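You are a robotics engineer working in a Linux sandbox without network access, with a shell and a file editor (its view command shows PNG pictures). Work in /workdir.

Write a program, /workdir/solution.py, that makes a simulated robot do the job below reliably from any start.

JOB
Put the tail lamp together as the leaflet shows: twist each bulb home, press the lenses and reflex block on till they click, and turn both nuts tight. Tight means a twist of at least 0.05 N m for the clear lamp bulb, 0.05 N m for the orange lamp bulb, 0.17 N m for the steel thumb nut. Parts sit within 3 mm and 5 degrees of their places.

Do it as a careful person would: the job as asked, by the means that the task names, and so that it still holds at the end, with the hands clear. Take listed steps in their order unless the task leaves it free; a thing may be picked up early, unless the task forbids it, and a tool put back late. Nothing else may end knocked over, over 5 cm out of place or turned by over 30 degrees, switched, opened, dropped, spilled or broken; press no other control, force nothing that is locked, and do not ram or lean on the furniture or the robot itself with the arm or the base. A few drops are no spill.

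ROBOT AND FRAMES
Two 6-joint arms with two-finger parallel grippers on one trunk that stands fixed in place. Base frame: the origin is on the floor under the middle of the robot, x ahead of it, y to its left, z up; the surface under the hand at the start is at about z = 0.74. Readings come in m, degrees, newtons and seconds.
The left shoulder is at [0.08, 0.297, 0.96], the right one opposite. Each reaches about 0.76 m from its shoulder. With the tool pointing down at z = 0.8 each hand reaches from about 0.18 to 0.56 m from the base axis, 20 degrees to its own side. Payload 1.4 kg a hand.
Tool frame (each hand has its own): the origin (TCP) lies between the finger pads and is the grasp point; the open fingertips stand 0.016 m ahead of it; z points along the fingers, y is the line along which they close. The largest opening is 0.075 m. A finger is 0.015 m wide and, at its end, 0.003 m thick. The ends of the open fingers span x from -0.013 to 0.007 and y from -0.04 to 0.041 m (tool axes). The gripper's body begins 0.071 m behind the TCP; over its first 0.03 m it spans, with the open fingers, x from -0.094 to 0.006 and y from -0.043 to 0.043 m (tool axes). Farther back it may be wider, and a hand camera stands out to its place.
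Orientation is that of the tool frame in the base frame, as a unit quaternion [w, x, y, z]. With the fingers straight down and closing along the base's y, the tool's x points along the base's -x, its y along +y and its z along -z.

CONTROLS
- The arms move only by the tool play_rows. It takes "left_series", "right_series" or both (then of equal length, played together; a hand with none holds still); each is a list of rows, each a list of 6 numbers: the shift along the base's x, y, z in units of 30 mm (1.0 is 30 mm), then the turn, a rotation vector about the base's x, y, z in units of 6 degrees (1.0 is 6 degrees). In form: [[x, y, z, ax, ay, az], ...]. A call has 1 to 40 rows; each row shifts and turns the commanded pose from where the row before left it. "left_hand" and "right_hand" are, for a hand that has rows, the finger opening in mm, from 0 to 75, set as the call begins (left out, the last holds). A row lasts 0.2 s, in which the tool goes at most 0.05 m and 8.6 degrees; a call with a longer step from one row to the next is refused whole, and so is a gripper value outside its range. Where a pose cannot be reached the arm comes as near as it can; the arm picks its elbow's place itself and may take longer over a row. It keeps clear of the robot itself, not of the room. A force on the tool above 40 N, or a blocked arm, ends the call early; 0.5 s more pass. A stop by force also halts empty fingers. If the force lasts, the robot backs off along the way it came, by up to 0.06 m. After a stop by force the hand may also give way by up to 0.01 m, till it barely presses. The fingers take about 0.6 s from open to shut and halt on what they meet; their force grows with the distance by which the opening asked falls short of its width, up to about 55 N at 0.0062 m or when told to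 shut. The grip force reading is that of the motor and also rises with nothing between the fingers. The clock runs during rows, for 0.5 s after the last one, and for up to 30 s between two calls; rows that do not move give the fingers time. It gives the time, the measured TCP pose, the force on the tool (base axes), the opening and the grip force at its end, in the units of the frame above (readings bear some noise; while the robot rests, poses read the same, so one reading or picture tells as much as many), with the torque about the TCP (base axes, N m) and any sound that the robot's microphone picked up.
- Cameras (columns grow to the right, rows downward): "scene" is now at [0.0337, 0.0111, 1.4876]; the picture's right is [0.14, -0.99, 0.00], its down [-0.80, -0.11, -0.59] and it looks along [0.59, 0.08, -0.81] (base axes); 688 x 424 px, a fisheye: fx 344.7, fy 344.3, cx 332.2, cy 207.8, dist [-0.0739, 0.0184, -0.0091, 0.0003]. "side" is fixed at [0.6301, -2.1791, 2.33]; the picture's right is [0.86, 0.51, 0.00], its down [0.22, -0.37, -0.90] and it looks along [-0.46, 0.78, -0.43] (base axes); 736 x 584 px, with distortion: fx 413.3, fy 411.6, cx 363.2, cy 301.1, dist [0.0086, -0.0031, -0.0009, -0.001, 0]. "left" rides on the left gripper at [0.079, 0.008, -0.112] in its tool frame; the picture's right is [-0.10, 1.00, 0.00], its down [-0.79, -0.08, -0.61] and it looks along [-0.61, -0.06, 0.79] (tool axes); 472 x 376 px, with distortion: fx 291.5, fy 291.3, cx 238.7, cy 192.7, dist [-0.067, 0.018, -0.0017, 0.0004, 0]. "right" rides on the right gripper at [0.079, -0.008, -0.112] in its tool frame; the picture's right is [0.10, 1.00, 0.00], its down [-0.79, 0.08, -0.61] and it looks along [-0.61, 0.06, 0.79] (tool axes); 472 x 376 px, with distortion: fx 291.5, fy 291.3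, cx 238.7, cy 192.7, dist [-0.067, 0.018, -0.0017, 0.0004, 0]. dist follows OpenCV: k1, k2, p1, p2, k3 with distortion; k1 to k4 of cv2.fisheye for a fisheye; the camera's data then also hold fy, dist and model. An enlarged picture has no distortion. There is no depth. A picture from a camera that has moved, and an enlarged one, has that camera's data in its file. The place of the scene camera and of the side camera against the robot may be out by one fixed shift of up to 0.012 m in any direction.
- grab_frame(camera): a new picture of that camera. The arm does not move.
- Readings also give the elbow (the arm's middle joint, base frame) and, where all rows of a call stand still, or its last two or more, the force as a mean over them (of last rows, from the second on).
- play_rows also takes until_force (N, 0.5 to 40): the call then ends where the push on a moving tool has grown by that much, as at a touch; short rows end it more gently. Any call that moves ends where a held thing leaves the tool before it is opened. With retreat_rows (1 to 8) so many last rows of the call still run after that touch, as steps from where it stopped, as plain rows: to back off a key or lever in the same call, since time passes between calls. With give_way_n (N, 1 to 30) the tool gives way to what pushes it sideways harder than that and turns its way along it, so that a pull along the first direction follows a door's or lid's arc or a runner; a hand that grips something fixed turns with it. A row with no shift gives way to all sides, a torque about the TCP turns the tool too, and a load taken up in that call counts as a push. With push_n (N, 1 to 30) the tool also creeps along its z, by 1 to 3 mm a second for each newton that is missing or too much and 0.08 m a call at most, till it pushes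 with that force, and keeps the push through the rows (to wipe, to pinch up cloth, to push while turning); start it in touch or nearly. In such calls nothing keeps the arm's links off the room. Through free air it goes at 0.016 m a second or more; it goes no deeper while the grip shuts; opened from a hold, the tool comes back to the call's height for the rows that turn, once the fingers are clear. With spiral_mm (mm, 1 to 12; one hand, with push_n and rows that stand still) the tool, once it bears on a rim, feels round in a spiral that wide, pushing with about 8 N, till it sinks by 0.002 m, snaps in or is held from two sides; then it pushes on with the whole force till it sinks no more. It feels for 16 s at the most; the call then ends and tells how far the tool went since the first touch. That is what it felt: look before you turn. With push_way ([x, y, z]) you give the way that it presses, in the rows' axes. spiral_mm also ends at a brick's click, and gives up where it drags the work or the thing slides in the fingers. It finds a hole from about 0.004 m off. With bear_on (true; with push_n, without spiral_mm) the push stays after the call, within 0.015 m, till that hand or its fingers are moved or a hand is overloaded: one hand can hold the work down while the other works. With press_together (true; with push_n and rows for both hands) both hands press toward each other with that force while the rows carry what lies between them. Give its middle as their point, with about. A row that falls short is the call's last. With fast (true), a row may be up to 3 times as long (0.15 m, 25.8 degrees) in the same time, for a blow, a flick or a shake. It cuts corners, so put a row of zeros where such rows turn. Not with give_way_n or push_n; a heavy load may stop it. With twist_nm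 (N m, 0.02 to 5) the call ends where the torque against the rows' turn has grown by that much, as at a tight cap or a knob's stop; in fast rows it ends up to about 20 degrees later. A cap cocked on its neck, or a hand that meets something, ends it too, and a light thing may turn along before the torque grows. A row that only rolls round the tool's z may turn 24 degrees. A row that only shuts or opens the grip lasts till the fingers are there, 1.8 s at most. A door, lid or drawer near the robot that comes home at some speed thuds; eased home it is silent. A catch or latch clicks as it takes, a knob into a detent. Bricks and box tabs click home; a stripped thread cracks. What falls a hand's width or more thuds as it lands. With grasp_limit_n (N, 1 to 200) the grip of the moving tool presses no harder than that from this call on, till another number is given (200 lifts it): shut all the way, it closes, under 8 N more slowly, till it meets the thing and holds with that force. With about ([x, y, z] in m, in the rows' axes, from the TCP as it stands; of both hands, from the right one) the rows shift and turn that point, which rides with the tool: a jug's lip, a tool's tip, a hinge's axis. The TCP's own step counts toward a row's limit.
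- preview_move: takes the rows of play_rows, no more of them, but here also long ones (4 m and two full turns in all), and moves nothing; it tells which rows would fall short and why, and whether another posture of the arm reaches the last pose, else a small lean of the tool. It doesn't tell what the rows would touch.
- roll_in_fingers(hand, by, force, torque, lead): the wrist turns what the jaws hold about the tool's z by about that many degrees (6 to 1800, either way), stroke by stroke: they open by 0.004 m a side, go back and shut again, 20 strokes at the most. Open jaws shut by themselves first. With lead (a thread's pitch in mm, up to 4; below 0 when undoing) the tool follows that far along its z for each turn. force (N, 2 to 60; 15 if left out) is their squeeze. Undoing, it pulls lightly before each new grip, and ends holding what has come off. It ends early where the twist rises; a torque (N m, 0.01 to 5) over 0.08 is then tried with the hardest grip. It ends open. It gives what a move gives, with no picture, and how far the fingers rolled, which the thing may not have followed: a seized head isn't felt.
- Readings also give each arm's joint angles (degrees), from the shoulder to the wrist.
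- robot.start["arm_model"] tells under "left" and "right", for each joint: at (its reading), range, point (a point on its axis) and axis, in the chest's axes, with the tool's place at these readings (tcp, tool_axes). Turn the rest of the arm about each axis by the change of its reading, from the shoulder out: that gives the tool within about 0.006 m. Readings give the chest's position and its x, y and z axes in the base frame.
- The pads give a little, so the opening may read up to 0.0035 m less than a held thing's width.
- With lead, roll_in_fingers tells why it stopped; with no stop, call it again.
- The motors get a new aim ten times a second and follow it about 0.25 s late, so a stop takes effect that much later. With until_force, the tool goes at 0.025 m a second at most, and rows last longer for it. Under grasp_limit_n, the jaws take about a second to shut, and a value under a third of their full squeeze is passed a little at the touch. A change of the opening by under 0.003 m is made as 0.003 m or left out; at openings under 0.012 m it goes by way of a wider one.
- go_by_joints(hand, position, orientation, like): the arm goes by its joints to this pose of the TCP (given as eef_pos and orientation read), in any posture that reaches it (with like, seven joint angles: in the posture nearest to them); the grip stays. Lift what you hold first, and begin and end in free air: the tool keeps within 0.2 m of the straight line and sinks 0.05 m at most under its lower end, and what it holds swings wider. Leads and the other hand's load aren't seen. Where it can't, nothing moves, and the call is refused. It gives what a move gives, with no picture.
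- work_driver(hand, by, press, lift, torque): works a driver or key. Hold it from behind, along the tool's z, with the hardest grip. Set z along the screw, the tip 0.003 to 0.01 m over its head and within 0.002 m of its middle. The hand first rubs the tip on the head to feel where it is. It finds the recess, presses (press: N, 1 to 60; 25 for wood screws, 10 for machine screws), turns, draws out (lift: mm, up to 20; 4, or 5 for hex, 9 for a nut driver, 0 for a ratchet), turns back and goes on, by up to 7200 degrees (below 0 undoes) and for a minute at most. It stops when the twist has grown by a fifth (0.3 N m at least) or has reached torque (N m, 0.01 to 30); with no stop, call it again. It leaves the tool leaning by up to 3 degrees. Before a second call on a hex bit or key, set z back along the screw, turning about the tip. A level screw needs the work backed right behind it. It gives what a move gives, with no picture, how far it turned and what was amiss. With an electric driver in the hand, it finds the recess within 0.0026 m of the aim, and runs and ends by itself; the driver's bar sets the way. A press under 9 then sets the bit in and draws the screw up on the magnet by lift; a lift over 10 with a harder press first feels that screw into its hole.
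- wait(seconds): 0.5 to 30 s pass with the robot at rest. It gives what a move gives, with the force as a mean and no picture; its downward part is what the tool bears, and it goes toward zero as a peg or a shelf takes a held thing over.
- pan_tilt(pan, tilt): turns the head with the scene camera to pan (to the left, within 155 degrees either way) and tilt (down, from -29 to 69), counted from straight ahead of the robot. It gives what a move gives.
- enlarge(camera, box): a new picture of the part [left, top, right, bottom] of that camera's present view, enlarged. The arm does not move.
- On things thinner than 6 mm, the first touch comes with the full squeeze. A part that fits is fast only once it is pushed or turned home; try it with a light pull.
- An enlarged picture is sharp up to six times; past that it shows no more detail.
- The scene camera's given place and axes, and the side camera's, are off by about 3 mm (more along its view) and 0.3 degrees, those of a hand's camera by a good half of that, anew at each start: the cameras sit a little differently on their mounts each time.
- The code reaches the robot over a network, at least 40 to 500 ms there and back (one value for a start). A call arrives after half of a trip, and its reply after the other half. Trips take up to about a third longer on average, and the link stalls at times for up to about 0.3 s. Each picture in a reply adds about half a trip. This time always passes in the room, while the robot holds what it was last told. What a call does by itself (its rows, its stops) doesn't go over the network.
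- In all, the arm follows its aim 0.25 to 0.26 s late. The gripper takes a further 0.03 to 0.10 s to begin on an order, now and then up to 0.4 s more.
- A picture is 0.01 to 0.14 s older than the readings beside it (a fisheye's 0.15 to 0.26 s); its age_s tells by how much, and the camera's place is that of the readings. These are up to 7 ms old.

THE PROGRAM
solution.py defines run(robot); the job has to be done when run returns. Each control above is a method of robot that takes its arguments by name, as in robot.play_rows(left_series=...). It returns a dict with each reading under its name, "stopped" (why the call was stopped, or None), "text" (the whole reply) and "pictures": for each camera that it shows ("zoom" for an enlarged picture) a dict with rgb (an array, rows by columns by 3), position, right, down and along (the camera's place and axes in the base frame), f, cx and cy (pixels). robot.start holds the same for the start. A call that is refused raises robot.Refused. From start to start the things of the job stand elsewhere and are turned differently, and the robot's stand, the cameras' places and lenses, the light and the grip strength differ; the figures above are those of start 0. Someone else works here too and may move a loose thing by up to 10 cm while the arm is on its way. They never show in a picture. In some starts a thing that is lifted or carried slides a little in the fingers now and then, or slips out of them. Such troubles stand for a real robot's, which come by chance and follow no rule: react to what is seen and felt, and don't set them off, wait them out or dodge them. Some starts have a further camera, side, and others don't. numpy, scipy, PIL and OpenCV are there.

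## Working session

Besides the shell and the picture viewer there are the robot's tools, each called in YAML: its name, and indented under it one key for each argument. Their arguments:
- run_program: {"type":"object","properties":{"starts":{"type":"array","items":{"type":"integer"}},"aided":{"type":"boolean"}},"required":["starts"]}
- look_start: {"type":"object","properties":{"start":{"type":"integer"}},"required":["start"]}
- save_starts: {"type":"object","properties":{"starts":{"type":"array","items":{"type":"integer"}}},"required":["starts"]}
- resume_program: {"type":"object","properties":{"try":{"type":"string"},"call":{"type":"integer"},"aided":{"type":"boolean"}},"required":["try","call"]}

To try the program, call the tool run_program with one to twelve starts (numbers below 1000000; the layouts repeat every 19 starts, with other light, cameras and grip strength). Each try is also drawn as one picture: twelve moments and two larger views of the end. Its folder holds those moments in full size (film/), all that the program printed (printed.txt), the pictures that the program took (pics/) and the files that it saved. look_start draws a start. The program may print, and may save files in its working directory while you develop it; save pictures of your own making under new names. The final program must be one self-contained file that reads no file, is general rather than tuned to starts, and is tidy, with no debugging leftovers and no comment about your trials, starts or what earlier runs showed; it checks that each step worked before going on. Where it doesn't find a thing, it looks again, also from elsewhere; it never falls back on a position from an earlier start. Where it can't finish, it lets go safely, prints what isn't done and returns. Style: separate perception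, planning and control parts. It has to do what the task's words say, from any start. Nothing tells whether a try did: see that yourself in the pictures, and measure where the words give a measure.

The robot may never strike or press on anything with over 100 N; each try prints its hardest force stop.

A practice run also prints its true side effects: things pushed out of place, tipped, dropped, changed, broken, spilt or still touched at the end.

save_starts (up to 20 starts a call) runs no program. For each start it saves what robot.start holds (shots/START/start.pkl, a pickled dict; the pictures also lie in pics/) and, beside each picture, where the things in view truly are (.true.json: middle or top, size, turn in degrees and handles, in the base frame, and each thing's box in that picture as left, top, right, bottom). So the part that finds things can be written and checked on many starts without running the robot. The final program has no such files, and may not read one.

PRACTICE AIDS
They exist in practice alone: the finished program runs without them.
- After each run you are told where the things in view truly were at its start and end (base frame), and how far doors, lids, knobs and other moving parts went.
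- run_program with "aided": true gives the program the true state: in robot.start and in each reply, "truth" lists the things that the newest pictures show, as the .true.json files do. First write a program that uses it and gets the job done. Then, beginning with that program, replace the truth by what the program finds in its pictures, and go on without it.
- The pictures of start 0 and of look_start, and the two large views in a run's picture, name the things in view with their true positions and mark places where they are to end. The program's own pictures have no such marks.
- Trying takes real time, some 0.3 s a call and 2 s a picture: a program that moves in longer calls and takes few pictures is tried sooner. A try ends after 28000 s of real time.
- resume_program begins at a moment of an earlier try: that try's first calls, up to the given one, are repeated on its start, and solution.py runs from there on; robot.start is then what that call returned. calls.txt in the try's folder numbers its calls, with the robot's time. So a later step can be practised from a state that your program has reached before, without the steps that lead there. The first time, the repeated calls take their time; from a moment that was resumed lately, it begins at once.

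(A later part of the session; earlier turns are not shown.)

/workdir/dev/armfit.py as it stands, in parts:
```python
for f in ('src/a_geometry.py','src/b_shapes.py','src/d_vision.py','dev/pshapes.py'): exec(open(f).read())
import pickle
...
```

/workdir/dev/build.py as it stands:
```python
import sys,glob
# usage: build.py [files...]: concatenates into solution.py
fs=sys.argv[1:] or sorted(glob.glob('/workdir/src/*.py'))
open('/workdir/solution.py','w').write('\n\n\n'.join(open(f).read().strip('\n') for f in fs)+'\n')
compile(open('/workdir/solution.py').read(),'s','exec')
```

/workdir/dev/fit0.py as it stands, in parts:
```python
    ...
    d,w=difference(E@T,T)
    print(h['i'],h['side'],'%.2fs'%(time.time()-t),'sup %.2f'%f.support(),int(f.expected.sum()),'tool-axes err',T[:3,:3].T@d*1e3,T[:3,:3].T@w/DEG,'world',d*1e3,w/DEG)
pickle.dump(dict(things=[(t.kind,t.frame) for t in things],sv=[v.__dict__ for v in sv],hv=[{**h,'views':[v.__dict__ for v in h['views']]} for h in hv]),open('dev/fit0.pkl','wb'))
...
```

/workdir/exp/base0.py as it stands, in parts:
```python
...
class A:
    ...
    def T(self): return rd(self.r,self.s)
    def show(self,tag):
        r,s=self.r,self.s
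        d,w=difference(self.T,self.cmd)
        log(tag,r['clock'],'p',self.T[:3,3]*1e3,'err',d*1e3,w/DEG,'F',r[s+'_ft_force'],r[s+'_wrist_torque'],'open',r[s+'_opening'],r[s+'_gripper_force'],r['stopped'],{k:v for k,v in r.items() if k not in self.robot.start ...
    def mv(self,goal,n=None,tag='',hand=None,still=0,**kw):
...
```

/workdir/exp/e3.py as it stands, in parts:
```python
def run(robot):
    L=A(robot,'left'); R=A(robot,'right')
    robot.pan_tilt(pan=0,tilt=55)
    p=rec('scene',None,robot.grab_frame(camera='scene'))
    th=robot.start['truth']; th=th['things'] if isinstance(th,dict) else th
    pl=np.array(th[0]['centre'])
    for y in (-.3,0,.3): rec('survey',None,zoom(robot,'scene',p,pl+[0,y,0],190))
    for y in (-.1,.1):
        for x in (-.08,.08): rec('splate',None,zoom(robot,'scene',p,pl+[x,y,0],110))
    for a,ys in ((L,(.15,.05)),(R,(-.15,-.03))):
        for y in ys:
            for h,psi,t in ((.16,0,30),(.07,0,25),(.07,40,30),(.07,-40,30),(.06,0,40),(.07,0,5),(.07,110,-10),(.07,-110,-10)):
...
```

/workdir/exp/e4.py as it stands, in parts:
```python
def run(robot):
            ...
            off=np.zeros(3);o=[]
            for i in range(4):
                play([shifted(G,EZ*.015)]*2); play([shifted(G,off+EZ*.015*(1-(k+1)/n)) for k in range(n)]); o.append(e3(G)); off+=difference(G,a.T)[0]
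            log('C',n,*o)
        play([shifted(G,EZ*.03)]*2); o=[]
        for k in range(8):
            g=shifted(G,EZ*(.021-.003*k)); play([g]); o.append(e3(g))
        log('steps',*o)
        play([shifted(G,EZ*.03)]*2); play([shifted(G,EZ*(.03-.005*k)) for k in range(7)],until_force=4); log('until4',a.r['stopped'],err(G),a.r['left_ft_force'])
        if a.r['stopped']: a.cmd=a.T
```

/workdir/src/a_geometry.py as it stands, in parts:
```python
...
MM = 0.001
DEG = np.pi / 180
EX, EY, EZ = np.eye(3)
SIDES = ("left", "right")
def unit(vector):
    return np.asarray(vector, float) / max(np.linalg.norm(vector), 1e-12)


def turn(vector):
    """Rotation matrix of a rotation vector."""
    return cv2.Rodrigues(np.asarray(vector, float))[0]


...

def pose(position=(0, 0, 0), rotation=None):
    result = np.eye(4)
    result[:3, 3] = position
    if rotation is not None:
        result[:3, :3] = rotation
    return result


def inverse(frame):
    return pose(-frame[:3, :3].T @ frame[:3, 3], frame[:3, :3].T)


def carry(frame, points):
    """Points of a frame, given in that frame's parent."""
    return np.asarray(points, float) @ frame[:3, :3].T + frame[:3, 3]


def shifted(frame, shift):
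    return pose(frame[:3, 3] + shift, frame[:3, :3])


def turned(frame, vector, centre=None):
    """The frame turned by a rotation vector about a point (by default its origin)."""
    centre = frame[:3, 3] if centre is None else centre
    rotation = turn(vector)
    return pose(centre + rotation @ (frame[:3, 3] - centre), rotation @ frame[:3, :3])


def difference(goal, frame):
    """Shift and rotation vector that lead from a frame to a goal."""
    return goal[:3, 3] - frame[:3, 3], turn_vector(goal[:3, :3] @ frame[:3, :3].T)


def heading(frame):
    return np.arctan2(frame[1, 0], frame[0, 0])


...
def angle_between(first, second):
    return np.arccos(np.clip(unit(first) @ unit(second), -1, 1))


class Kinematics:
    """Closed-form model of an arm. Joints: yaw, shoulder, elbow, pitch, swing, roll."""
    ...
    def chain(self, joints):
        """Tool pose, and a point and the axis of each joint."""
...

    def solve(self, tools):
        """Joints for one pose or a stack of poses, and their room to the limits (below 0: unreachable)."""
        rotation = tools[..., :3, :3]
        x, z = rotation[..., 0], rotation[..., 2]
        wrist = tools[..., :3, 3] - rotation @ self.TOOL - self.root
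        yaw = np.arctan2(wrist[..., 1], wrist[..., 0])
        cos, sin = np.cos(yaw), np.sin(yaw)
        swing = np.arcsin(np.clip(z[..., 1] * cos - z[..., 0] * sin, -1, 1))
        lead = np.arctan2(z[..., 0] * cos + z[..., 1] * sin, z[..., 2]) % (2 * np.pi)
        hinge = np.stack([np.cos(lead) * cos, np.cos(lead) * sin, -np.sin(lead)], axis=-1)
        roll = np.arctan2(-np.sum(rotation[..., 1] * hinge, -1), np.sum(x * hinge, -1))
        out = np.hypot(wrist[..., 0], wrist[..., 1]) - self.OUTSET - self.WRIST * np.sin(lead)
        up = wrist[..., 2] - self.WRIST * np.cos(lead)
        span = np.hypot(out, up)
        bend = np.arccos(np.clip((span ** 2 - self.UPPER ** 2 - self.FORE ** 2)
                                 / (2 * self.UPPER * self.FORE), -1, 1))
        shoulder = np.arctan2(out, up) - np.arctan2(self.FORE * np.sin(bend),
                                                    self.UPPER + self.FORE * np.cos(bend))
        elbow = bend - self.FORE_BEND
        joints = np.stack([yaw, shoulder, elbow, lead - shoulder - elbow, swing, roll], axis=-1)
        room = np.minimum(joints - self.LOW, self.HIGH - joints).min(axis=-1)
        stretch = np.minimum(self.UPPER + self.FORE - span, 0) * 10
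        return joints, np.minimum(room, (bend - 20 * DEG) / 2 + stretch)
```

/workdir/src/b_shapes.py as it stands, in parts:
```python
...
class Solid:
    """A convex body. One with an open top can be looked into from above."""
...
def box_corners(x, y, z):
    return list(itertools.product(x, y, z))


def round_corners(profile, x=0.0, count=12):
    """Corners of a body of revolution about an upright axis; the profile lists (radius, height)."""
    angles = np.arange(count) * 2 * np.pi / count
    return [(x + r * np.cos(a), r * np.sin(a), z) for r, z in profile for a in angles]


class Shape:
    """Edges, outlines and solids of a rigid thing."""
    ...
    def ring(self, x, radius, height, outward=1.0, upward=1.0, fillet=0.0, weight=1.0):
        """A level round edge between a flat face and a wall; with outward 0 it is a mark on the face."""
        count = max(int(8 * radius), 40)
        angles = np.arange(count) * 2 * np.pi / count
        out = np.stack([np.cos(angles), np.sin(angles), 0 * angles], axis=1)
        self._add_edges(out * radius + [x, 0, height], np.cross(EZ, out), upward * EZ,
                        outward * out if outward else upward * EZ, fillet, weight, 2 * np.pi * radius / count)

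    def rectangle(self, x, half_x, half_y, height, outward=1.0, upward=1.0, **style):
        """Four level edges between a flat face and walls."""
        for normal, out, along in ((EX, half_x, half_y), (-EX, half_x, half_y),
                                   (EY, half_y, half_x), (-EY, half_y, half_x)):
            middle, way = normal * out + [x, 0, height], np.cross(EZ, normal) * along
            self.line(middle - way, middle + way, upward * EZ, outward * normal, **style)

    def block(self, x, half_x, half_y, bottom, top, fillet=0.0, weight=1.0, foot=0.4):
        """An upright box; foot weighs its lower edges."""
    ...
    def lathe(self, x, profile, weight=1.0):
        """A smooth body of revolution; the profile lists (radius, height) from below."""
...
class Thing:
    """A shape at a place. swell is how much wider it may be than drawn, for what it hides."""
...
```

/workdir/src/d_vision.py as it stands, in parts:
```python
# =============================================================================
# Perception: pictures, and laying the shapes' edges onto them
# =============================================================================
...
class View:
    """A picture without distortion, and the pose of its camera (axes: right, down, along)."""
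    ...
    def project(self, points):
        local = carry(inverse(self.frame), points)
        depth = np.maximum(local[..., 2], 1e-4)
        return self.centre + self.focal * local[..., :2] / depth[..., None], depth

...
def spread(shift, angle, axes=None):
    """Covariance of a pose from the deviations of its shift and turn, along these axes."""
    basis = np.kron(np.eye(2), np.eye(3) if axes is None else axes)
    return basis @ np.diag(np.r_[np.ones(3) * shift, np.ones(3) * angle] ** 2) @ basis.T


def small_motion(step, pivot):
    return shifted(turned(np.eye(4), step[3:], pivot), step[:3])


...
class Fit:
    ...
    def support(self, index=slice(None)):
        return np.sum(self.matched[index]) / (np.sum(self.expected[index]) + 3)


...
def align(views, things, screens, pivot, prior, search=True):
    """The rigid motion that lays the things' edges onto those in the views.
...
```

```bash
cd /workdir; cat runs/00[67]*/log.txt | grep -v "^ " | tr -s ' ' | cut -c1-200; ls -l --time-style=full-iso runs/00[67]*/{solution.py,log.txt}
```

```text
TARGET [0.45, 0.15, 0.86] [-21.04 46.91 65.98 67.11 0. -0. ]
plain [-0.3 -1.8 3.1] q [-0.3 -0.5 0.1 -0. 0. -0.1]
A [-1.3 0.8 -1.8] [ 2. -0.2 -0.1] [-2.2 0.7 -4. ] [-0.5 0.3 -0.8] [ 0.5 -0.7 -0.5]
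B1 [-0.9 -0.9 0.7] q [-0.2 -0.2 0.1 0.1 0.1 -0.1]
B1 [-1.4 0.3 -1.9] q [ 0. -0. 0.5 -0.3 -0.1 0. ]
B2 [ 0.1 1.6 -1.2] q [ 0.2 -0. 0.3 -0.3 -0.1 -0.1]
B2 [ 0.2 -1.5 0.2] q [-0.2 0.1 -0.1 -0. 0. -0.2]
B3 [-1.2 -1.2 -0.7] q [-0.2 0.2 -0.1 0.1 -0.1 -0.1]
B3 [-1.1 1.1 0. ] q [ 0.1 -0.3 0.5 -0.2 0. 0.1]
C 2 [-0.2 0.3 3.1] [-0.1 -0.6 0.7] [ 1.1 -0.2 1. ] [-0.3 0.2 -0.8]
C 6 [ 1.4 -0.6 4.8] [-1.4 0.5 -2.7] [ 0.5 -0.2 1.5] [ 0.8 -0.3 1.5]
steps [-1.3 1.6 0.2] [-1.3 1.5 1.1] [-1.3 0.5 1.1] [-1.5 1. 1.6] [-0.4 0.6 3.5] [-0.1 0.1 4.4] [0.8 0.2 3.4] [1.6 0.5 4. ]
until4 stopped in row 2 (left hand): the force on the tool changed by as much as was asked; the commanded pose now lies on the row's line, as far along as the tool got [ 0.3 -0.3 25. ] q [ 0. -0.1 -5.
TARGET [0.56, 0.05, 0.86] [-27.62 48.86 65.84 32.79 5.99 -9.31]
plain [ 0.7 -0.1 6.6] q [ 0.1 -1. 0.6 -0.4 -0.2 0. ]
A [-0.5 1.1 -1.9] [-0.4 0.8 -2.3] [ 0.7 -0.6 1.3] [ 0.8 -0.4 1.2] [-0.7 0.8 -2.5]
B1 [-0.2 0.3 0.2] q [ 0. -0.5 0.9 -0.7 0. 0. ]
B1 [-0.9 0.6 0.1] q [ 0. -0.7 1.3 -1. 0.1 -0.1]
B2 [-0.5 1.7 -2.2] q [ 0.1 -0.4 1.2 -1. -0.1 0. ]
B2 [-0.2 0.2 -0.6] q [-0.1 -0.4 0.9 -0.8 0.3 -0.2]
B3 [-1.7 0. -1. ] q [-0.1 -0.7 1.7 -1.3 0.1 -0.1]
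B3 [-1.7 -1.9 0.4] q [-0.3 -0.5 0.8 -0.6 0.2 -0.1]
C 2 [ 0.3 -1.4 4.7] [-0.7 0.3 0.1] [ 0.6 -0.9 0.8] [ 1.2 -0.4 1.8]
C 6 [ 0.5 -0.3 4.9] [ 0.5 0.4 -0.1] [-0.2 0.9 -1.1] [ 0. -0.6 1.5]
steps [-0.7 -0.2 -0.7] [-0.5 0.4 -0.2] [-0.7 -0.2 1.5] [-1.4 0.8 0. ] [-0.8 0.7 2.9] [-0.4 0.2 4.2] [ 0.1 -0.2 7. ] [-0.3 -0.8 6.3]
until4 stopped in row 4 (left hand): the force on the tool changed by as much as was asked; the commanded pose now lies on the row's line, as far along as the tool got [-0.6 -0.9 18.3] q [-0.2 -0.9 -2
TARGET [0.38, 0.3, 0.86] [ 2.19 16.03 113.24 45.36 8.45 -57.41]
plain [0.7 0.1 6.3] q [-0.1 -0.8 -0.4 0.8 0.2 -0.2]
A [ 0. 0.6 -0.4] [-0.3 -0.6 -0.5] [-0.3 0.3 -0.6] [-0.4 0.1 -0.3] [ 0.6 0. -1.7]
B1 [-0.6 1.8 2.8] q [ 0.1 -0.4 -0.1 0.5 0.3 -0.2]
B1 [0.1 1.3 1.6] q [ 0.1 -0.2 -0. 0.1 0.2 -0.1]
B2 [0.2 0.7 2.7] q [ 0.1 -0.3 -0.2 0.4 0.1 -0.3]
B2 [-0.3 1. 2.3] q [ 0. -0.4 -0. 0.3 0.3 -0.3]
B3 [-0.1 0.6 3.3] q [ 0. -0.4 -0.2 0.6 0.2 -0.4]
B3 [-1.1 1.7 3.7] q [ 0.2 -0.7 0.1 0.5 0.2 -0.2]
C 2 [0.3 0.7 5.8] [0.8 0.4 0.5] [ 0.5 -0.9 -0.4] [-1.8 0.1 0.2]
C 6 [0.4 0.7 5.9] [-0.1 -0.7 -0.1] [1.3 0.7 0.1] [-0.6 0.7 -0.5]
steps [2.6 2.1 5.7] [1.1 1.7 5.1] [1.6 1.2 5.2] [1.3 1.3 4.5] [0.2 1.2 4.8] [1. 1.6 5. ] [0.8 1.8 5.3] [1.1 0.5 6.2]
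until4 stopped in row 3 (left hand): the force on the tool changed by as much as was asked; the commanded pose now lies on the row's line, as far along as the tool got [-1.2 1.3 29.9] q [ 0.1 -2.8 -3.
TARGET [0.45, 0.15, 0.86] [-21.04 46.91 65.98 67.11 0. -0. ]
plain [1.8 0.1 5.4] q [ 0. -0.1 -1.2 1. 0. 0.3]
A [ 0. 0.3 -0.9] [-0.7 -0.3 -2.5] [-1. -0.7 -3.7] [ 0. 0.1 -1.1] [-0.4 0.5 -0.4]
B1 [0.9 0.4 1.6] q [ 0. -0.1 -0.2 0.1 0.1 0. ]
B1 [ 0. -0.8 -0.7] q [-0.2 0.5 -0.5 0.4 0.1 0. ]
B2 [-1.8 -1.1 0. ] q [-0.3 -0. 0.1 0.2 0.2 0. ]
B2 [0. 1.5 0.4] q [ 0.1 0.2 -0.4 0.5 0.1 0.2]
B3 [ 0.5 0.1 -0.7] q [-0.1 0.3 -0.4 0.2 0.1 0. ]
B3 [-0.4 0. -1.6] q [-0.1 0.3 -0.2 0.2 0. 0. ]
C 2 [ 0.4 -0.4 2. ] [-0.6 0. -1. ] [ 1. -0.7 2.4] [-2.8 0.7 -4.2]
C 6 [ 0.3 -0.8 2.9] [-0.4 0.7 -0.7] [ 0.5 -0.1 0.8] [ 1.2 -0.6 1.4]
steps [-0.7 -0.4 0.6] [-1. -0.4 1.6] [-0.3 -0.9 1.8] [-0.5 -0.8 2. ] [ 0. -0.3 3. ] [ 0.9 -0.4 4.7] [ 0.1 -0.3 3.1] [ 0.4 -0.6 4.2]
until4 stopped in row 3 (left hand): the force on the tool changed by as much as was asked; the commanded pose now lies on the row's line, as far along as the tool got [-1.1 0.9 25.1] q [ 0. -0.6 -4.6
TARGET [0.56, 0.05, 0.86] [-27.62 48.86 65.84 32.79 5.99 -9.31]
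plain [ 3.4 -1.6 3.7] q [ 0.1 0.1 -0.7 -0.1 -0.3 -0.1]
A [-1.5 0. -3.2] [-1.3 0.5 -2.8] [ 0.5 0.2 -0.2] [ 0.1 -0.4 0. ] [ 0.2 -0.4 0. ]
B1 [-0.2 0. -3.1] q [ 0. -0.1 1. -1.1 0. 0. ]
B1 [-0.1 -0.1 -3.8] q [-0.1 0. 1. -1.2 0.1 0.1]
B2 [ 0.2 0.5 -3.9] q [ 0. 0. 1. -1.1 0. 0. ]
B2 [-0.2 -1.4 -2.7] q [-0.1 0.1 0.5 -0.8 0. -0.1]
B3 [ 0. -2.2 -2.2] q [-0.2 0.2 0.2 -0.6 0.1 0.1]
B3 [ 1. -1.9 -2.2] q [-0.1 0.2 0.2 -0.7 -0.1 -0.2]
C 2 [ 0.2 -1. -0.7] [ 1.1 -1.5 0.9] [ 0.9 0.4 -0.1] [-0.8 0.9 -1.5]
C 6 [ 1.1 -1.3 4.2] [-0.1 -0.7 -1.9] [ 0.4 -0.7 -0.8] [-0.8 0.8 -1.8]
steps [ 2. -1.6 -2. ] [ 1.5 -2. -1.1] [ 1.4 -1.5 -0.3] [ 0.8 -1.5 -0.2] [ 0.7 -1.1 0.5] [ 1.9 -1.9 3.6] [ 1.4 -2.1 3.6] [ 0.4 -1.1 2.6]
until4 stopped in row 3 (left hand): the force on the tool changed by as much as was asked; the commanded pose now lies on the row's line, as far along as the tool got [ 0.4 -0.8 21.8] q [-0.1 -0.4 -4
TARGET [0.38, 0.3, 0.86] [ 2.19 16.03 113.24 45.36 8.45 -57.41]
plain [ 1.7 -1.8 2. ] q [-0.6 -0.3 -0.1 -0.2 0.4 -0.2]
A [ 0.1 0.4 -0.5] [-0.4 0.2 -0.8] [-0.4 1.5 -1. ] [ 0. 0. -0.3] [-0.2 0.3 -0.4]
B1 [-0.2 -1.3 0.3] q [-0.6 -0.4 0.6 -0.6 0.6 -0.3]
B1 [1.5 0.1 2.4] q [-0.3 -0.3 -0.1 0.1 0.5 -0.5]
B2 [-1.4 -0.1 0. ] q [-0.3 -0.5 0.7 -0.4 0.5 -0.3]
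B2 [-0.3 -0.9 0.3] q [-0.4 -0.5 0.7 -0.6 0.5 -0.3]
B3 [0.7 0.2 2.1] q [-0.2 -0.5 0.3 -0.3 0.5 -0.3]
B3 [-0.7 -0.4 -0.3] q [-0.3 -0.3 0.6 -0.5 0.5 -0.2]
C 2 [2.4 1.1 3.8] [ 0.1 -0.1 1.5] [-0.3 -0.5 -1.7] [-0.1 0.2 -0.1]
C 6 [0.1 0. 4.1] [1.2 0. 0.2] [ 0. 0. -0.3] [ 0.2 -1. -0.7]
steps [ 1.9 -1.2 4.4] [ 1.2 -1.1 3.6] [ 2. -0.9 4.6] [ 1.1 -0.4 3.8] [ 1.4 -0.9 3.7] [ 1.1 -0.6 4.1] [ 1.6 -0.8 4.3] [0.7 0.7 3.6]
until4 None [1.6 0.4 3.5] q [-0.3 -0.5 -0.1 0. 0.5 -0.2] [-0.1, 0.3, 0.2]
-rw-r--r-- 1 agent agent  3516 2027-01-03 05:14:26.634306807 +0000 runs/006_start3/log.txt
-rw-r--r-- 1 agent agent 10523 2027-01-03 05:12:39.400473347 +0000 runs/006_start3/solution.py
-rw-r--r-- 1 agent agent  3395 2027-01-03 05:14:47.898570076 +0000 runs/006_start5/log.txt
-rw-r--r-- 1 agent agent 10523 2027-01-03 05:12:38.658354547 +0000 runs/006_start5/solution.py
```

```bash
cd /workdir && python3 - <<'E'
import re
s=open('src/a_geometry.py').read()
s=s.replace('''    def solve(self, tools):
        """Joints for one pose or a stack of poses, and their room to the limits (below 0: unreachable)."""''','''    def solve(self, tools, offsets=0.0):
        """Joints for one pose or a stack of poses, and their room to the limits (below 0: unreachable).

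        offsets tells by how much the joints stand beyond their readings."""''')
s=s.replace("room = np.minimum(joints - self.LOW, self.HIGH - joints).min(axis=-1)","room = np.minimum(joints - offsets - self.LOW, self.HIGH - joints + offsets).min(axis=-1)")
open('src/a_geometry.py','w').write(s)
E
cat > src/c_parts.py <<'E'
# The lamp, in millimetres. The plate's x runs from the STOP bay to the reflex block.
BAYS = (-112.0, -48.0, 16.0, 80.0)      # STOP, TURN, BACK, TAIL
BLOCK_BAY = 127.0
STUDS = (-168.3, 168.3)
PLATE_TOP, BOSS_TOP, SOCKET_TOP, STUD_TOP = 11.6, 16.8, 32.1, 37.0
RIM_TOP = 11.5
GLASS_MIDDLE = 34.3
RACK_HOLES, RACK_TOP = (-66.0, -22.0, 22.0, 66.0), 13.3


def plate_shape():
    shape = Shape()
    shape.block(0, 183.0, 38.75, 4.0, PLATE_TOP, fillet=1.0, foot=0.2)
    shape.rectangle(0, 183.7, 39.5, 0, upward=-1.0, weight=0.4)
    for x in BAYS:
        shape.block(x, 26.1, 26.1, PLATE_TOP, BOSS_TOP, fillet=1.0, foot=1.0)
        shape.lathe(x, [(10.1, BOSS_TOP), (10.1, SOCKET_TOP)], weight=0.4)
        shape.ring(x, 10.1, SOCKET_TOP, fillet=0.3, weight=0.6)
        shape.ring(x, 7.7, SOCKET_TOP, outward=-1.0, fillet=0.3, weight=1.5)
    shape.block(BLOCK_BAY, 9.15, 26.1, PLATE_TOP, BOSS_TOP, fillet=1.0, foot=1.0)
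    for x in STUDS:
        shape.lathe(x, [(2.4, PLATE_TOP), (2.4, STUD_TOP)], weight=0.5)
    return shape


def rim_shape():
    shape = Shape()
    shape.rectangle(0, 182.8, 38.75, RIM_TOP, fillet=0.7, trim=6)
    shape.rectangle(0, 182.8, 38.75, 0, upward=-1.0, weight=0.4, trim=6)
    windows = [(x, 29.9) for x in BAYS] + [(BLOCK_BAY, 12.9)]
    for x, half in windows:
        shape.rectangle(x, half, 29.9, RIM_TOP, outward=-1.0, fillet=0.7)
        shape.rectangle(x, half, 29.9, 0, outward=-1.0, upward=-1.0, weight=0.4)
    for x in STUDS:
        shape.ring(x, 3.4, RIM_TOP, outward=-1.0)
    ends = [-183] + [x + side * half for x, half in windows for side in (-1, 1)] + [183]
    shape.solids += [Solid(box_corners(x, (-39, 39), (0, RIM_TOP))) for x in zip(ends[::2], ends[1::2])]
    shape.solids += [Solid(box_corners((-183, 183), (30 * side, 39 * side), (0, RIM_TOP))) for side in (-1, 1)]
    return shape


def reflector_shape():
    shape = Shape()
    shape.ring(0, 25.0, 22.6)
    shape.ring(0, 23.7, 22.6, outward=0, weight=0.5)
    shape.ring(0, 10.8, 6.0, outward=0, weight=1.5)
    shape.solids.append(Solid(round_corners([(14, 0), (21, 9), (25, 18), (25, 22.6)]), open_top=True))
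    return shape


def bulb_shape():
    shape = Shape()
    shape.lathe(0, [(7.35, 0), (7.35, 17.8)])
    shape.ring(0, 7.35, 0, upward=-1.0, fillet=0.8)
    shape.ring(0, 7.35, 17.8, upward=0.0)
    dome = [(12.5 * np.cos(a), GLASS_MIDDLE + 13.6 * np.sin(a)) for a in np.linspace(0, 1.5, 6)]
    shape.lathe(0, [(7.35, 17.8), (11.6, 28.8)] + dome)
    return shape


def nut_shape():
    shape = Shape()
    for height, upward in ((15.6, 1.0), (0.0, -1.0)):
        shape.ring(0, 10.8, height, upward=upward, weight=1.0 if height else 0.2)
        shape.ring(0, 3.2, height, outward=0, upward=upward, weight=2.0)
    shape.lathe(0, [(10.8, 0), (10.8, 15.6)], weight=0.3)
    return shape


def box_shape(half_x, half_y, top):
    shape = Shape()
    shape.block(0, half_x, half_y, 0, top, fillet=1.0)
    return shape


def rack_shape():
    shape = Shape()
    shape.block(0, 85.0, 14.7, 0, RACK_TOP)
    for x in RACK_HOLES:
        shape.ring(x, 8.15, RACK_TOP, outward=-1.0, weight=1.5)
    shape.solids += [Solid(box_corners((85 * side, 95 * side), (-15, 15), (0, 4))) for side in (-1, 1)]
    return shape


def bare_shape(*bodies):
    shape = Shape()
    shape.solids += [Solid(corners) for corners in bodies]
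    return shape


def finger_shape(side):
    """A finger in tool axes, with its pad at y = 0."""
    cuts = [(16, -4, 2.6), (6, -14, 3.6), (-9, -30, 7), (-37, -60, 18), (-57, -96, 25), (-71, -96, 25)]
    return bare_shape(*([corner for z, x, y in pair for corner in box_corners((x, 6.5), (0, side * y), (z,))]
                        for pair in zip(cuts, cuts[1:])))


def palm_shape(mirror):
    """The gripper's body, its motor, and the camera on its boom."""
    camera = carry(pose((87, 8 * mirror, -122), turn(-EY * 37.5 * DEG)), box_corners(*[(-13, 13)] * 3))
    return bare_shape(box_corners((-98, 7), (-46, 46), (-95, -60)), round_corners([(31, -95), (36, -200)], -44),
                      box_corners((-20, 80), (8 * mirror - 7, 8 * mirror + 7), (-128, -116)), camera)


SHAPES = {"plate": plate_shape(), "rim": rim_shape(), "rack": rack_shape(), "reflector": reflector_shape(),
          "bulb": bulb_shape(), "nut": nut_shape(), "lens": box_shape(28.8, 28.8, 57.7),
          "block": box_shape(11.8, 28.8, 26.0)}
FINGERS = {side: finger_shape(side) for side in (-1, 1)}
PALMS = {mirror: palm_shape(mirror) for mirror in (-1, 1)}
LINK = bare_shape(box_corners((-45, 45), (-45, 45), (-45, 305)))
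WRIST = bare_shape(box_corners((-75, 45), (-50, 50), (-40, 115)))


def hand_things(tool, opening, mirror):
    fingers = [Thing("hand", FINGERS[side], tool @ pose((0, side * opening / 2, 0)), 2 * MM) for side in (-1, 1)]
    return fingers + [Thing("hand", PALMS[mirror], tool, 2 * MM)]
E
cat > src/h_arm.py <<'E'
# =============================================================================
# Control: the arms
# =============================================================================

WIDEST = 0.075
STILL = [0.0] * 6


class Calibration:
    """Kalman filter for the way from an arm's readings to where its tool truly is.

    Its state: an offset for each joint, the sag of four joints under their load, the place of the
    arm's root, and a rest that holds only near the posture in which it was seen."""

    REST = np.r_[[0.7 * MM] * 3, [0.2 * DEG] * 3]
    MASSES = (1.2, 0.8, 0.4, 0.8)       # at the elbow, the two wrist joints and in the gripper

    def __init__(self, kinematics):
        self.kinematics = kinematics
        self.state = np.r_[np.zeros(6), np.array([0.05, 0.02, 0.35, 0.05]) * DEG, np.zeros(12)]
        self.covariance = np.diag(np.r_[np.array([0.7, 1.0, 1.0, 2.0, 2.0, 2.0]) * DEG,
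                                        np.array([0.04, 0.05, 0.3, 0.3]) * DEG,
                                        [6 * MM] * 2, 3 * MM, [0.3 * DEG] * 3, self.REST] ** 2)
        self.seen_at = np.zeros(6)

    def loads(self, joints):
        tool, points, axes = self.kinematics.chain(joints)
        masses = zip(self.MASSES, (points[2], points[3], points[4], points[5] + 0.07 * tool[:3, 2]), (2, 3, 4, 6))
        moments = sum(mass * (place - points) * (np.arange(6) < count)[:, None] for mass, place, count in masses)
        return np.sum(axes * np.cross(moments, -9.8 * EZ), axis=1)[1:5]

    def offsets(self, joints):
        return self.state[:6] + np.r_[0, self.state[6:10] * self.loads(joints), 0]

    def nearness(self, joints):
        return np.exp(-np.linalg.norm(joints - self.seen_at) / (60 * DEG))

    @property
    def root(self):
        return small_motion(self.state[10:16], self.kinematics.root)

    def true_pose(self, read):
        joints = self.kinematics.solve(read)[0]
        tool = self.root @ self.kinematics.forward(joints + self.offsets(joints))
        return small_motion(self.state[16:] * self.nearness(joints), tool[:3, 3]) @ tool

    def read_pose(self, tool):
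        joints = self.kinematics.solve(inverse(self.root) @ tool)[0]
        rest = self.state[16:] * self.nearness(joints - self.offsets(joints))
        joints = self.kinematics.solve(inverse(self.root) @ small_motion(-rest, tool[:3, 3]) @ tool)[0]
        return self.kinematics.forward(joints - self.offsets(joints - self.offsets(joints)))

    def _sensitivity(self, joints):
        """Moves the filter's rest to this posture; gives the tool's shift and turn for a change of state."""
        keep = np.r_[np.ones(16), np.full(6, 0.97 * self.nearness(joints))]
        self.state = self.state * np.r_[np.ones(16), np.full(6, self.nearness(joints))]
        self.covariance = (self.covariance * np.outer(keep, keep)
                           + np.diag(np.r_[np.zeros(16), self.REST ** 2] * (1 - keep ** 2)))
        self.seen_at = joints
        true = joints + self.offsets(joints)
        jacobian, root = self.kinematics.jacobian(true), np.eye(6)
        root[:3, 3:] = np.cross(np.eye(3), self.kinematics.forward(true)[:3, 3] - self.kinematics.root).T
        return np.hstack([jacobian, jacobian[:, 1:5] * self.loads(joints), root, np.eye(6)])

    def doubt(self, read):
        """Covariance of the true pose about the TCP."""
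        sensitivity = self._sensitivity(self.kinematics.solve(read)[0])
        return sensitivity @ self.covariance @ sensitivity.T

    def learn(self, read, seen, information):
        """Takes in that the tool was seen at this pose."""
        for final in (False, True):
            sensitivity = self._sensitivity(self.kinematics.solve(read)[0])
            doubt = sensitivity @ self.covariance @ sensitivity.T
            gain = self.covariance @ sensitivity.T @ np.linalg.inv(doubt)
            self.state = self.state + gain @ np.concatenate(difference(seen, self.true_pose(read)))
            if final:
                left = np.linalg.inv(np.linalg.inv(doubt) + information)
                self.covariance = self.covariance - gain @ (doubt - left) @ gain.T


class Arm:
    """One arm: what it reads, where it truly is, and its plain moves."""

    def __init__(self, link, side):
        self.link, self.side = link, side
        self.kinematics = Kinematics(side)
        self.calibration = Calibration(self.kinematics)
        self.command = self.read
        self.held, self.grip = None, None       # the thing in the fingers and its pose in tool axes

    def reading(self, name):
        return self.link.readings[f"{self.side}_{name}"]

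    @property
    def read(self):
        w, x, y, z = self.reading("orientation")
        return pose(self.reading("eef_pos"), Rotation.from_quat([x, y, z, w]).as_matrix())

    @property
    def tool(self):
        return self.calibration.true_pose(self.read)

    @property
    def opening(self):
        return self.reading("opening")

    def solve(self, tools):
        """Joints and their room for true poses."""
        offsets = self.calibration.offsets(np.array([0, 45, 70, 45, 0, 0]) * DEG)
        return self.kinematics.solve(inverse(self.calibration.root) @ tools, offsets)

    def forward(self, joints):
        return self.calibration.root @ self.kinematics.forward(joints)

    def hand(self):
        return hand_things(self.tool, self.opening, self.kinematics.mirror)

    def body(self):
        """The hand and the links, as things that hide others."""
        _, points, axes = self.kinematics.chain(self.solve(self.tool)[0])
        links = []
        for shape, start, end in zip((LINK, LINK, WRIST), points[1:4], points[2:5]):
            z = unit(end - start)
            frame = pose(start, np.stack([np.cross(axes[1], z), axes[1], z], axis=1))
            links.append(Thing("arm", shape, self.calibration.root @ frame, 10 * MM))
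        return self.hand() + links

    def play(self, commands, opening=None, pause=0, stride=0.04, **options):
        """Leads the commanded pose through these poses, given as the arm reads them."""
        rows, last = [], self.command
        for command in commands:
            shift, angle = difference(command, last)
            count = int(max(np.linalg.norm(shift) / stride, np.linalg.norm(angle) / (8.3 * DEG))) + 1
            rows += [(np.r_[shift / 0.03, angle / (6 * DEG)] / count).tolist()] * count
            last = command
        rows += [STILL] * (pause or not rows)
        if opening is not None:
            options[f"{self.side}_hand"] = float(np.clip(opening, 0, WIDEST) / MM)
        for first in range(0, len(rows), 40):
            reply = self.link.call("play_rows", **{f"{self.side}_series": rows[first:first + 40]}, **options)
            if reply["stopped"] or "out of reach" in reply["text"]:
                self.command = self.read
                return False
        self.command = last
        return True

    def follow(self, tools, **options):
        """Leads the tool through these true poses."""
        return self.play([self.calibration.read_pose(tool) for tool in tools], **options)

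    def nudge(self, shift, angle=(0, 0, 0), **options):
        return self.play([turned(shifted(self.command, shift), angle)], **options)
E
cat > exp/base1.py <<'E'
import os, time, pickle, json
np.set_printoptions(precision=1,suppress=True,linewidth=220)
LOG=open('log.txt','w')
def log(*a): print(*a,file=LOG,flush=True)
DOWN=np.diag([-1.,1,-1])
class Link:
    def __init__(self,robot): self.robot=robot; self.readings=dict(robot.start); self.n=0; self.extra=''
    def call(self,name,**kw):
        r=getattr(self.robot,name)(**kw); self.n+=1
        self.readings.update({k:v for k,v in r.items() if k!='pictures'})
        ex={k:v for k,v in r.items() if k not in self.robot.start and 'joints allow' not in k and k not in('truth','taken') and 'mean force' not in k and 'times' not in k}
        if ex or r['stopped']: log('   !!',self.n,r['stopped'],ex)
        return r
def cam_frame(p):
    U,_,V=np.linalg.svd(np.stack([p['right'],p['down'],p['along']],1)); return pose(p['position'],U@V)
def rawproj(p,F,P):
    x,y,z=carry(inverse(F),P); rr=np.hypot(x,y); k=p['dist']
    if p['model']=='fisheye':
        th=np.arctan2(rr,z); t=th*(1+k[0]*th**2+k[1]*th**4+k[2]*th**6+k[3]*th**8)
    else:
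        th=rr/z; t=th*(1+k[0]*th**2+k[1]*th**4)
    return p['cx']+p['f']*t*x/rr,p['cy']+p['fy']*t*y/rr
class X:
    def __init__(self,robot):
        self.link=Link(robot); self.arms={s:Arm(self.link,s) for s in SIDES}
        self.lens={c:{k:v for k,v in p.items()} for c,p in robot.start['pictures'].items()}
        self.mount={s:inverse(self.arms[s].read)@cam_frame(self.lens[s]) for s in SIDES}
        for a in self.arms.values(): self.park(a)
        self.link.call('pan_tilt',pan=0,tilt=55); g=self.link.call('grab_frame',camera='scene')
        self.head=cam_frame(g['pictures']['scene']); tr=g['truth']; tr=tr['things'] if isinstance(tr,dict) else tr
        self.things=[]
        for x in tr:
            k=x['name'].split()[-1]; t=Thing(k,SHAPES[k],pose([*x['centre'][:2],.74],turn(EZ*x['yaw']*DEG))); t.name=x['name']; self.things.append(t)
        self.plate=pl=self.things[0]
        sv=[self.scene(pl.position+[0,y,0],190) for y in (-.3,0,.3)]
        f=align(sv,[t for t in self.things if t.kind!='bulb'],[],pl.position,spread(.008,.4*DEG))
        self.head=inverse(f.motion)@self.head
        for v in sv: v.frame=self.head
        self.rack=Thing('rack',SHAPES['rack'],pl.frame@pose([0,-.105,0])); self.things.append(self.rack)
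        for t in self.things:
            oth=[o for o in self.things if o is not t and o.kind not in('bulb','rack')]; c=[t.frame]
            if t.kind=='bulb': c=[pose(t.position+[0,0,.0107],turn(EZ*a*DEG)@turn(EY*80*DEG))@pose([0,0,-.024]) for a in range(0,360,30)]
            if t.kind=='rack': c=[t.frame@pose([a,b,0]) for a in np.arange(-.08,.09,.02) for b in (-.012,.012)]
            v=[min(sv,key=lambda v:np.abs(v.project(t.position)[0]-344).max())]
            fs=[(align(v,[t.at(F)],oth,t.position,spread([.002,.002,1e-5] if t.kind!='rack' else [.01,.01,1e-5],[1e-5,1e-5,10*DEG if t.kind=='bulb' else 2*DEG])),F) for F in c]
            f,F=max(fs,key=lambda a:a[0].support()); t.frame=f.motion@F
    def kind(self,k): return [t for t in self.things if t.kind==k]
    def park(self,a): self.jmove(a,pose([.25,.52*a.kinematics.mirror,.95],turn(EZ*a.kinematics.mirror*45*DEG)@DOWN))
    def pic(self,cam,F,P,w):
        p=self.lens[cam]; H,W=p['rgb'].shape[:2]
        if P is None: box=[0,0,W,H]
        else:
            u,v=rawproj(p,F,P); h=w if cam=='scene' else w*376/472
            u=np.clip(u,w/2,W-w/2); v=np.clip(v,h/2,H-h/2); box=[int(u-w/2),int(v-h/2),int(u+w/2),int(v+h/2)]
        g=self.link.call('enlarge',camera=cam,box=box); self.truth=g.get('truth') or []
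        return View(g['pictures']['zoom'],F)
    def tr(self,P,k=None):
        t=self.truth['things'] if isinstance(self.truth,dict) else self.truth
        t=[x for x in t if k is None or x['name'].endswith(k)]
        if not t: return None
        x=min(t,key=lambda x:np.linalg.norm(np.array(x['centre'])-P)); return x['name'][-9:],x['centre'],x['yaw'],x['tilt'],{a:b for a,b in x.items() if a not in('name','centre','yaw','tilt','size','box')}
    def scene(self,P,w=110): return self.pic('scene',self.head,P,w)
    def hand(self,a,P=None,w=200): return self.pic(a.side,a.tool@self.mount[a.side],P,w)
    def screens(self,a):
        h=a.hand(); h[2]=Thing('hand',PALM0,h[2].frame,.002)
        return h+([a.held.at(a.tool@a.grip)] if a.held else [])
    def locate(self,a,only=None):
        v=self.hand(a); T=a.tool; prior=a.calibration.doubt(a.read)
        f=align([v],only or [t for t in self.things if t is not a.held],self.screens(a)+([t for t in self.things if t not in only and t is not a.held] if only else []),T[:3,3],prior)
        a.calibration.learn(a.read,inverse(f.motion)@T,f.information/30)
        v.frame=a.tool@self.mount[a.side]
        log('  locate',self.link.n,f.step[:3]*1e3,f.step[3:]/DEG,'sup %.2f sur %.1f'%(f.support(),f.surprise)); return v
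    def inhand(self,a,w=220):
        c=carry(a.tool@a.grip,(a.held.shape.solids[-1].low+a.held.shape.solids[-1].high)/2)
        v=self.hand(a,c,w); t=a.held.at(a.tool@a.grip)
        f=align([v],[t],self.screens(a)[:3],a.tool[:3,3],spread(.002,[2*DEG,4*DEG,2*DEG],a.tool[:3,:3]))
        a.grip=inverse(a.tool)@f.motion@t.frame; a.held.frame=a.tool@a.grip
        log('  inhand',self.link.n,f.step[:3]*1e3,f.step[3:]/DEG,'sup %.2f'%f.support(),self.tr(c,a.held.kind))
    def jmove(self,a,G,**kw):
        q0=a.solve(a.calibration.true_pose(a.command))[0]; q1,room=a.solve(G); assert room>0,(q1/DEG,room/DEG)
        n=int(np.abs(q1-q0).max()/DEG/6)+1
        a.follow([a.forward(q0+(q1-q0)*t) for t in np.linspace(0,1,n+1)[1:]],**kw)
    def tool(self,a,P,psi,th,g=(0,0,0),absolute=False):
        P=np.array(P); az=0 if absolute else np.arctan2(P[1]-a.kinematics.root[1],P[0]-.06)
        return pose(P,turn(EZ*(az+psi*DEG))@turn(-EY*th*DEG)@DOWN)@pose(-np.array(g)*MM)
    def settle(self,a,G,tol=.0006,tz=.001,n=8,pt=None):
        for i in range(n):
            d,w=difference(G,a.tool)
            e=d if pt is None else carry(G,pt)-carry(a.tool,pt)
            if np.hypot(*e[:2])<tol and abs(e[2])<tz and np.linalg.norm(w)<1*DEG: break
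            a.nudge(d*.7,w*.7)
        self.show(a,'settle%d'%i,G)
    def show(self,a,tag,G):
        d,w=difference(a.tool,G); K=a.kinematics; q=K.solve(a.read)[0]
        log(tag,self.link.n,self.link.readings['clock'],'d',d*1e3,w/DEG,'cmd',difference(a.command,a.read)[0]*1e3,'F',a.reading('ft_force'),a.reading('wrist_torque'),'op %.1f'%(a.opening*1e3),a.reading('gripper_force'))
        DATA.append((K.solve(a.command)[0]-q,K.jacobian(q).T@np.r_[a.reading('ft_force'),a.reading('wrist_torque')]))
    def pick(self,a,t,G,op,force):
        self.jmove(a,shifted(a.tool,EZ*max(0,.87-a.tool[2,3]))); self.jmove(a,shifted(G,EZ*(.87-G[2,3])),opening=op); self.locate(a)
        a.follow([shifted(G,EZ*.035)]); self.locate(a); self.settle(a,shifted(G,EZ*.035),.0015,.004)
        a.nudge(-EZ*.033,stride=.01); self.settle(a,G,.001)
        a.play([],opening=0,pause=5,grasp_limit_n=force); self.show(a,'grip',G)
        a.held=t; a.grip=inverse(a.tool)@t.frame
        a.follow([shifted(G,EZ*.04)],stride=.015); self.show(a,'lift',G); self.inhand(a,300 if t.kind=='lens' else 200)
        self.jmove(a,shifted(a.tool,EZ*(.88-a.tool[2,3])))
    def release(self,a,op,up=.06):
        a.held.frame=a.tool@a.grip; a.held=None
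        a.play([],opening=op,pause=2); a.follow([shifted(a.tool,EZ*up)],stride=.015)
    def save(self):
        l=self.link.robot; self.link.robot=None; pickle.dump(dict(things=[(t.kind,t.frame) for t in self.things],head=self.head,mount=self.mount,lens=self.lens,arms={s:(a.command,a.calibration.state,a.calibration.covariance,a.calibration.seen_at,a.grip,self.things.index(a.held) if a.held else None) for s,a in self.arms.items()}),open('state%d.pkl'%self.link.n,'wb')); self.link.robot=l; log('SAVED',self.link.n)
    @staticmethod
    def load(robot,f):
        S=pickle.load(open(f,'rb')); x=X.__new__(X); x.link=Link(robot); x.link.call('wait',seconds=.5); x.link.robot.start.update(x.link.readings); x.arms={s:Arm(x.link,s) for s in SIDES}
        x.things=[Thing(k,SHAPES[k],F) for k,F in S['things']]; x.plate=x.things[0]; x.rack=x.things[-1]; x.head=S['head']; x.mount=S['mount']; x.lens=S['lens']
        for s,a in x.arms.items():
            a.command,a.calibration.state,a.calibration.covariance,a.calibration.seen_at,a.grip,h=S['arms'][s]; a.held=None if h is None else x.things[h]
        return x
DATA=[]
PALM0=bare_shape(box_corners((-98, 7), (-46, 46), (-95, -60)))
E
cat > exp/e5.py <<'E'
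def insert(x,a,seat,entry,tries=4,lift=.05):
    """seat: goal frame of held; entry: height above seat where contact begins"""
    t=a.held
    def goal(h):
        F=a.tool@a.grip
        if t.kind in('lens','block'): S=seat
        else:
            z=F[:3,2]; S=pose(seat[:3,3],turn(unit(np.cross(z,EZ))*angle_between(z,EZ))@F[:3,:3])
        return shifted(S,EZ*h)@inverse(a.grip)
    x.locate(a,[x.plate]); a.follow([goal(entry+.012)],stride=.015); x.locate(a,[x.plate]); x.inhand(a,300 if t.kind=='lens' else 200)
    for k in range(tries):
        G=goal(0)
        x.settle(a,shifted(G,EZ*(entry+.002)),.0005,.0012,pt=a.grip[:3,3])
        for i in range(3):
            a.nudge(-EZ*.005); x.show(a,'down',G)
        if a.tool[2,3]<G[2,3]+entry-.002: break
        x.locate(a,[x.plate]); x.inhand(a,300 if t.kind=='lens' else 200); x.show(a,'stuck',goal(0))
        a.follow([shifted(G,EZ*(entry+.005))])
    return G
def run(robot):
    x=X(robot); L=x.arms['left']; R=x.arms['right']; P=x.plate.frame
    t=x.kind('reflector')[1]
    x.pick(L,t,x.tool(L,t.position+[0,0,.020],0,15,(-2,0,6)),.068,15)
    seat=P@pose([BAYS[0]*MM,0,BOSS_TOP*MM])
    x.jmove(L,x.tool(L,seat[:3,3]+[0,0,.09],0,15,(-2,0,6)))
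    G=insert(x,L,seat,.0153)
    for i in range(3): L.nudge(-EZ*.005); x.show(L,'down',G)
    x.release(L,.06); x.hand(L,seat[:3,3]); log(x.tr(seat[:3,3],'reflector'))
    # nut
    t=x.kind('nut')[0]
    x.pick(L,t,x.tool(L,t.position+[0,0,.010],0,5,(-1,0,9)),.045,20)
    seat=P@pose([STUDS[0]*MM,0,(PLATE_TOP+RIM_TOP)*MM])
    x.jmove(L,x.tool(L,seat[:3,3]+[0,0,.07],60,5,(-1,0,9)))
    G=insert(x,L,seat,.014); x.inhand(L); x.save()
    c=(L.tool@L.grip)[:3,3]
    for i in range(6):
        L.play([turned(L.command,-EZ*k*7*DEG,L.read[:3,3]) for k in (1,2,3)]); x.show(L,'turn',G)
    x.inhand(L)
    x.release(L,.04); x.hand(L,seat[:3,3]); log(x.tr(seat[:3,3],'nut'),x.tr(seat[:3,3],'plate'))
    x.jmove(L,shifted(L.tool,EZ*.05)); x.park(L)
    # lens
    t=x.kind('lens')[1]; az=heading(t.frame)/DEG
    x.pick(R,t,x.tool(R,t.position+[0,0,.045],az,10,(-2,0,4),True),.075,30)
    seat=P@pose([BAYS[3]*MM,0,PLATE_TOP*MM],turn(EZ*np.pi))
    x.jmove(R,shifted(seat,EZ*.07)@inverse(R.grip))
    G=insert(x,R,seat,.0052); x.inhand(R,300); x.save()
    for i in range(8): R.nudge(-EZ*.01); x.show(R,'press',G)
    x.inhand(R,300); R.follow([G]); x.show(R,'relax',G)
    x.release(R,.07); x.hand(R,seat[:3,3],300); log(x.tr(seat[:3,3],'lens'),x.tr(seat[:3,3],'plate'))
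    pickle.dump(DATA,open('data.pkl','wb'))
E
python3 dev/build.py src/[abcd]_*.py src/h_arm.py exp/base1.py exp/e5.py
```

```text
(no output)
```

run_program:
  starts: [18]
  aided: true

```text
start 18: the program crashed; ended at 36 s after 38 calls; force stops 0; side effects: none; picture: runs/007_start18/film.png
truly, at the start (base frame, m): lamp back plate middle [0.464, -0.063, 0.758], turned -87.0 degrees; lamp reflector middle [0.33, 0.133, 0.751], turned -11.0 degrees; lamp reflector middle [0.334, 0.271, 0.751], turned 128.0 degrees; lamp reflector middle [0.486, 0.407, 0.751], turned 43.0 degrees; lamp reflector middle [0.684, 0.329, 0.751], turned 26.0 degrees; lamp rim middle [0.578, -0.037, 0.746], turned -93.0 degrees; clear lamp bulb middle [0.379, 0.184, 0.751], turned -123.0 degrees; orange lamp bulb middle [0.316, 0.064, 0.751], turned -175.0 degrees; clear lamp bulb middle [0.485, 0.216, 0.751], turned -106.0 degrees; clear lamp bulb middle [0.617, 0.262, 0.751], turned 50.0 degrees; red lens middle [0.582, -0.301, 0.769], turned -17.0 degrees; orange lens middle [0.402, -0.338, 0.769], turned 26.0 degrees; clear lens middle [0.513, -0.505, 0.769], turned -179.0 degrees; red lens middle [0.579, -0.407, 0.769], turned -64.0 degrees; red reflex block middle [0.358, -0.192, 0.753], turned 65.0 degrees; steel thumb nut middle [0.539, 0.277, 0.748], turned -69.0 degrees
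truly, at the end (base frame, m): lamp back plate middle [0.464, -0.063, 0.758], turned -87.0 degrees; lamp reflector middle [0.33, 0.133, 0.751], turned -11.0 degrees; lamp reflector middle [0.458, 0.048, 0.769], turned 102.0 degrees; lamp reflector middle [0.486, 0.407, 0.751], turned 43.0 degrees; lamp reflector middle [0.684, 0.329, 0.751], turned 26.0 degrees; lamp rim middle [0.578, -0.037, 0.746], turned -93.0 degrees; clear lamp bulb middle [0.379, 0.184, 0.751], turned -123.0 degrees; orange lamp bulb middle [0.316, 0.064, 0.751], turned -175.0 degrees; clear lamp bulb middle [0.485, 0.216, 0.751], turned -106.0 degrees; red lens middle [0.582, -0.301, 0.769], turned -17.0 degrees; orange lens middle [0.402, -0.338, 0.769], turned 26.0 degrees; clear lens middle [0.513, -0.505, 0.769], turned -179.0 degrees; red lens middle [0.579, -0.407, 0.769], turned -64.0 degrees; red reflex block middle [0.358, -0.192, 0.753], turned 65.0 degrees; leaflet middle [0.792, -0.092, 0.873], turned -101.0 degrees
Traceback (most recent call last):
  File "solution.py", line 917, in run
    t=x.kind('nut')[0]
      ~~~~~~~~~~~~~^^^
IndexError: list index out of range
```

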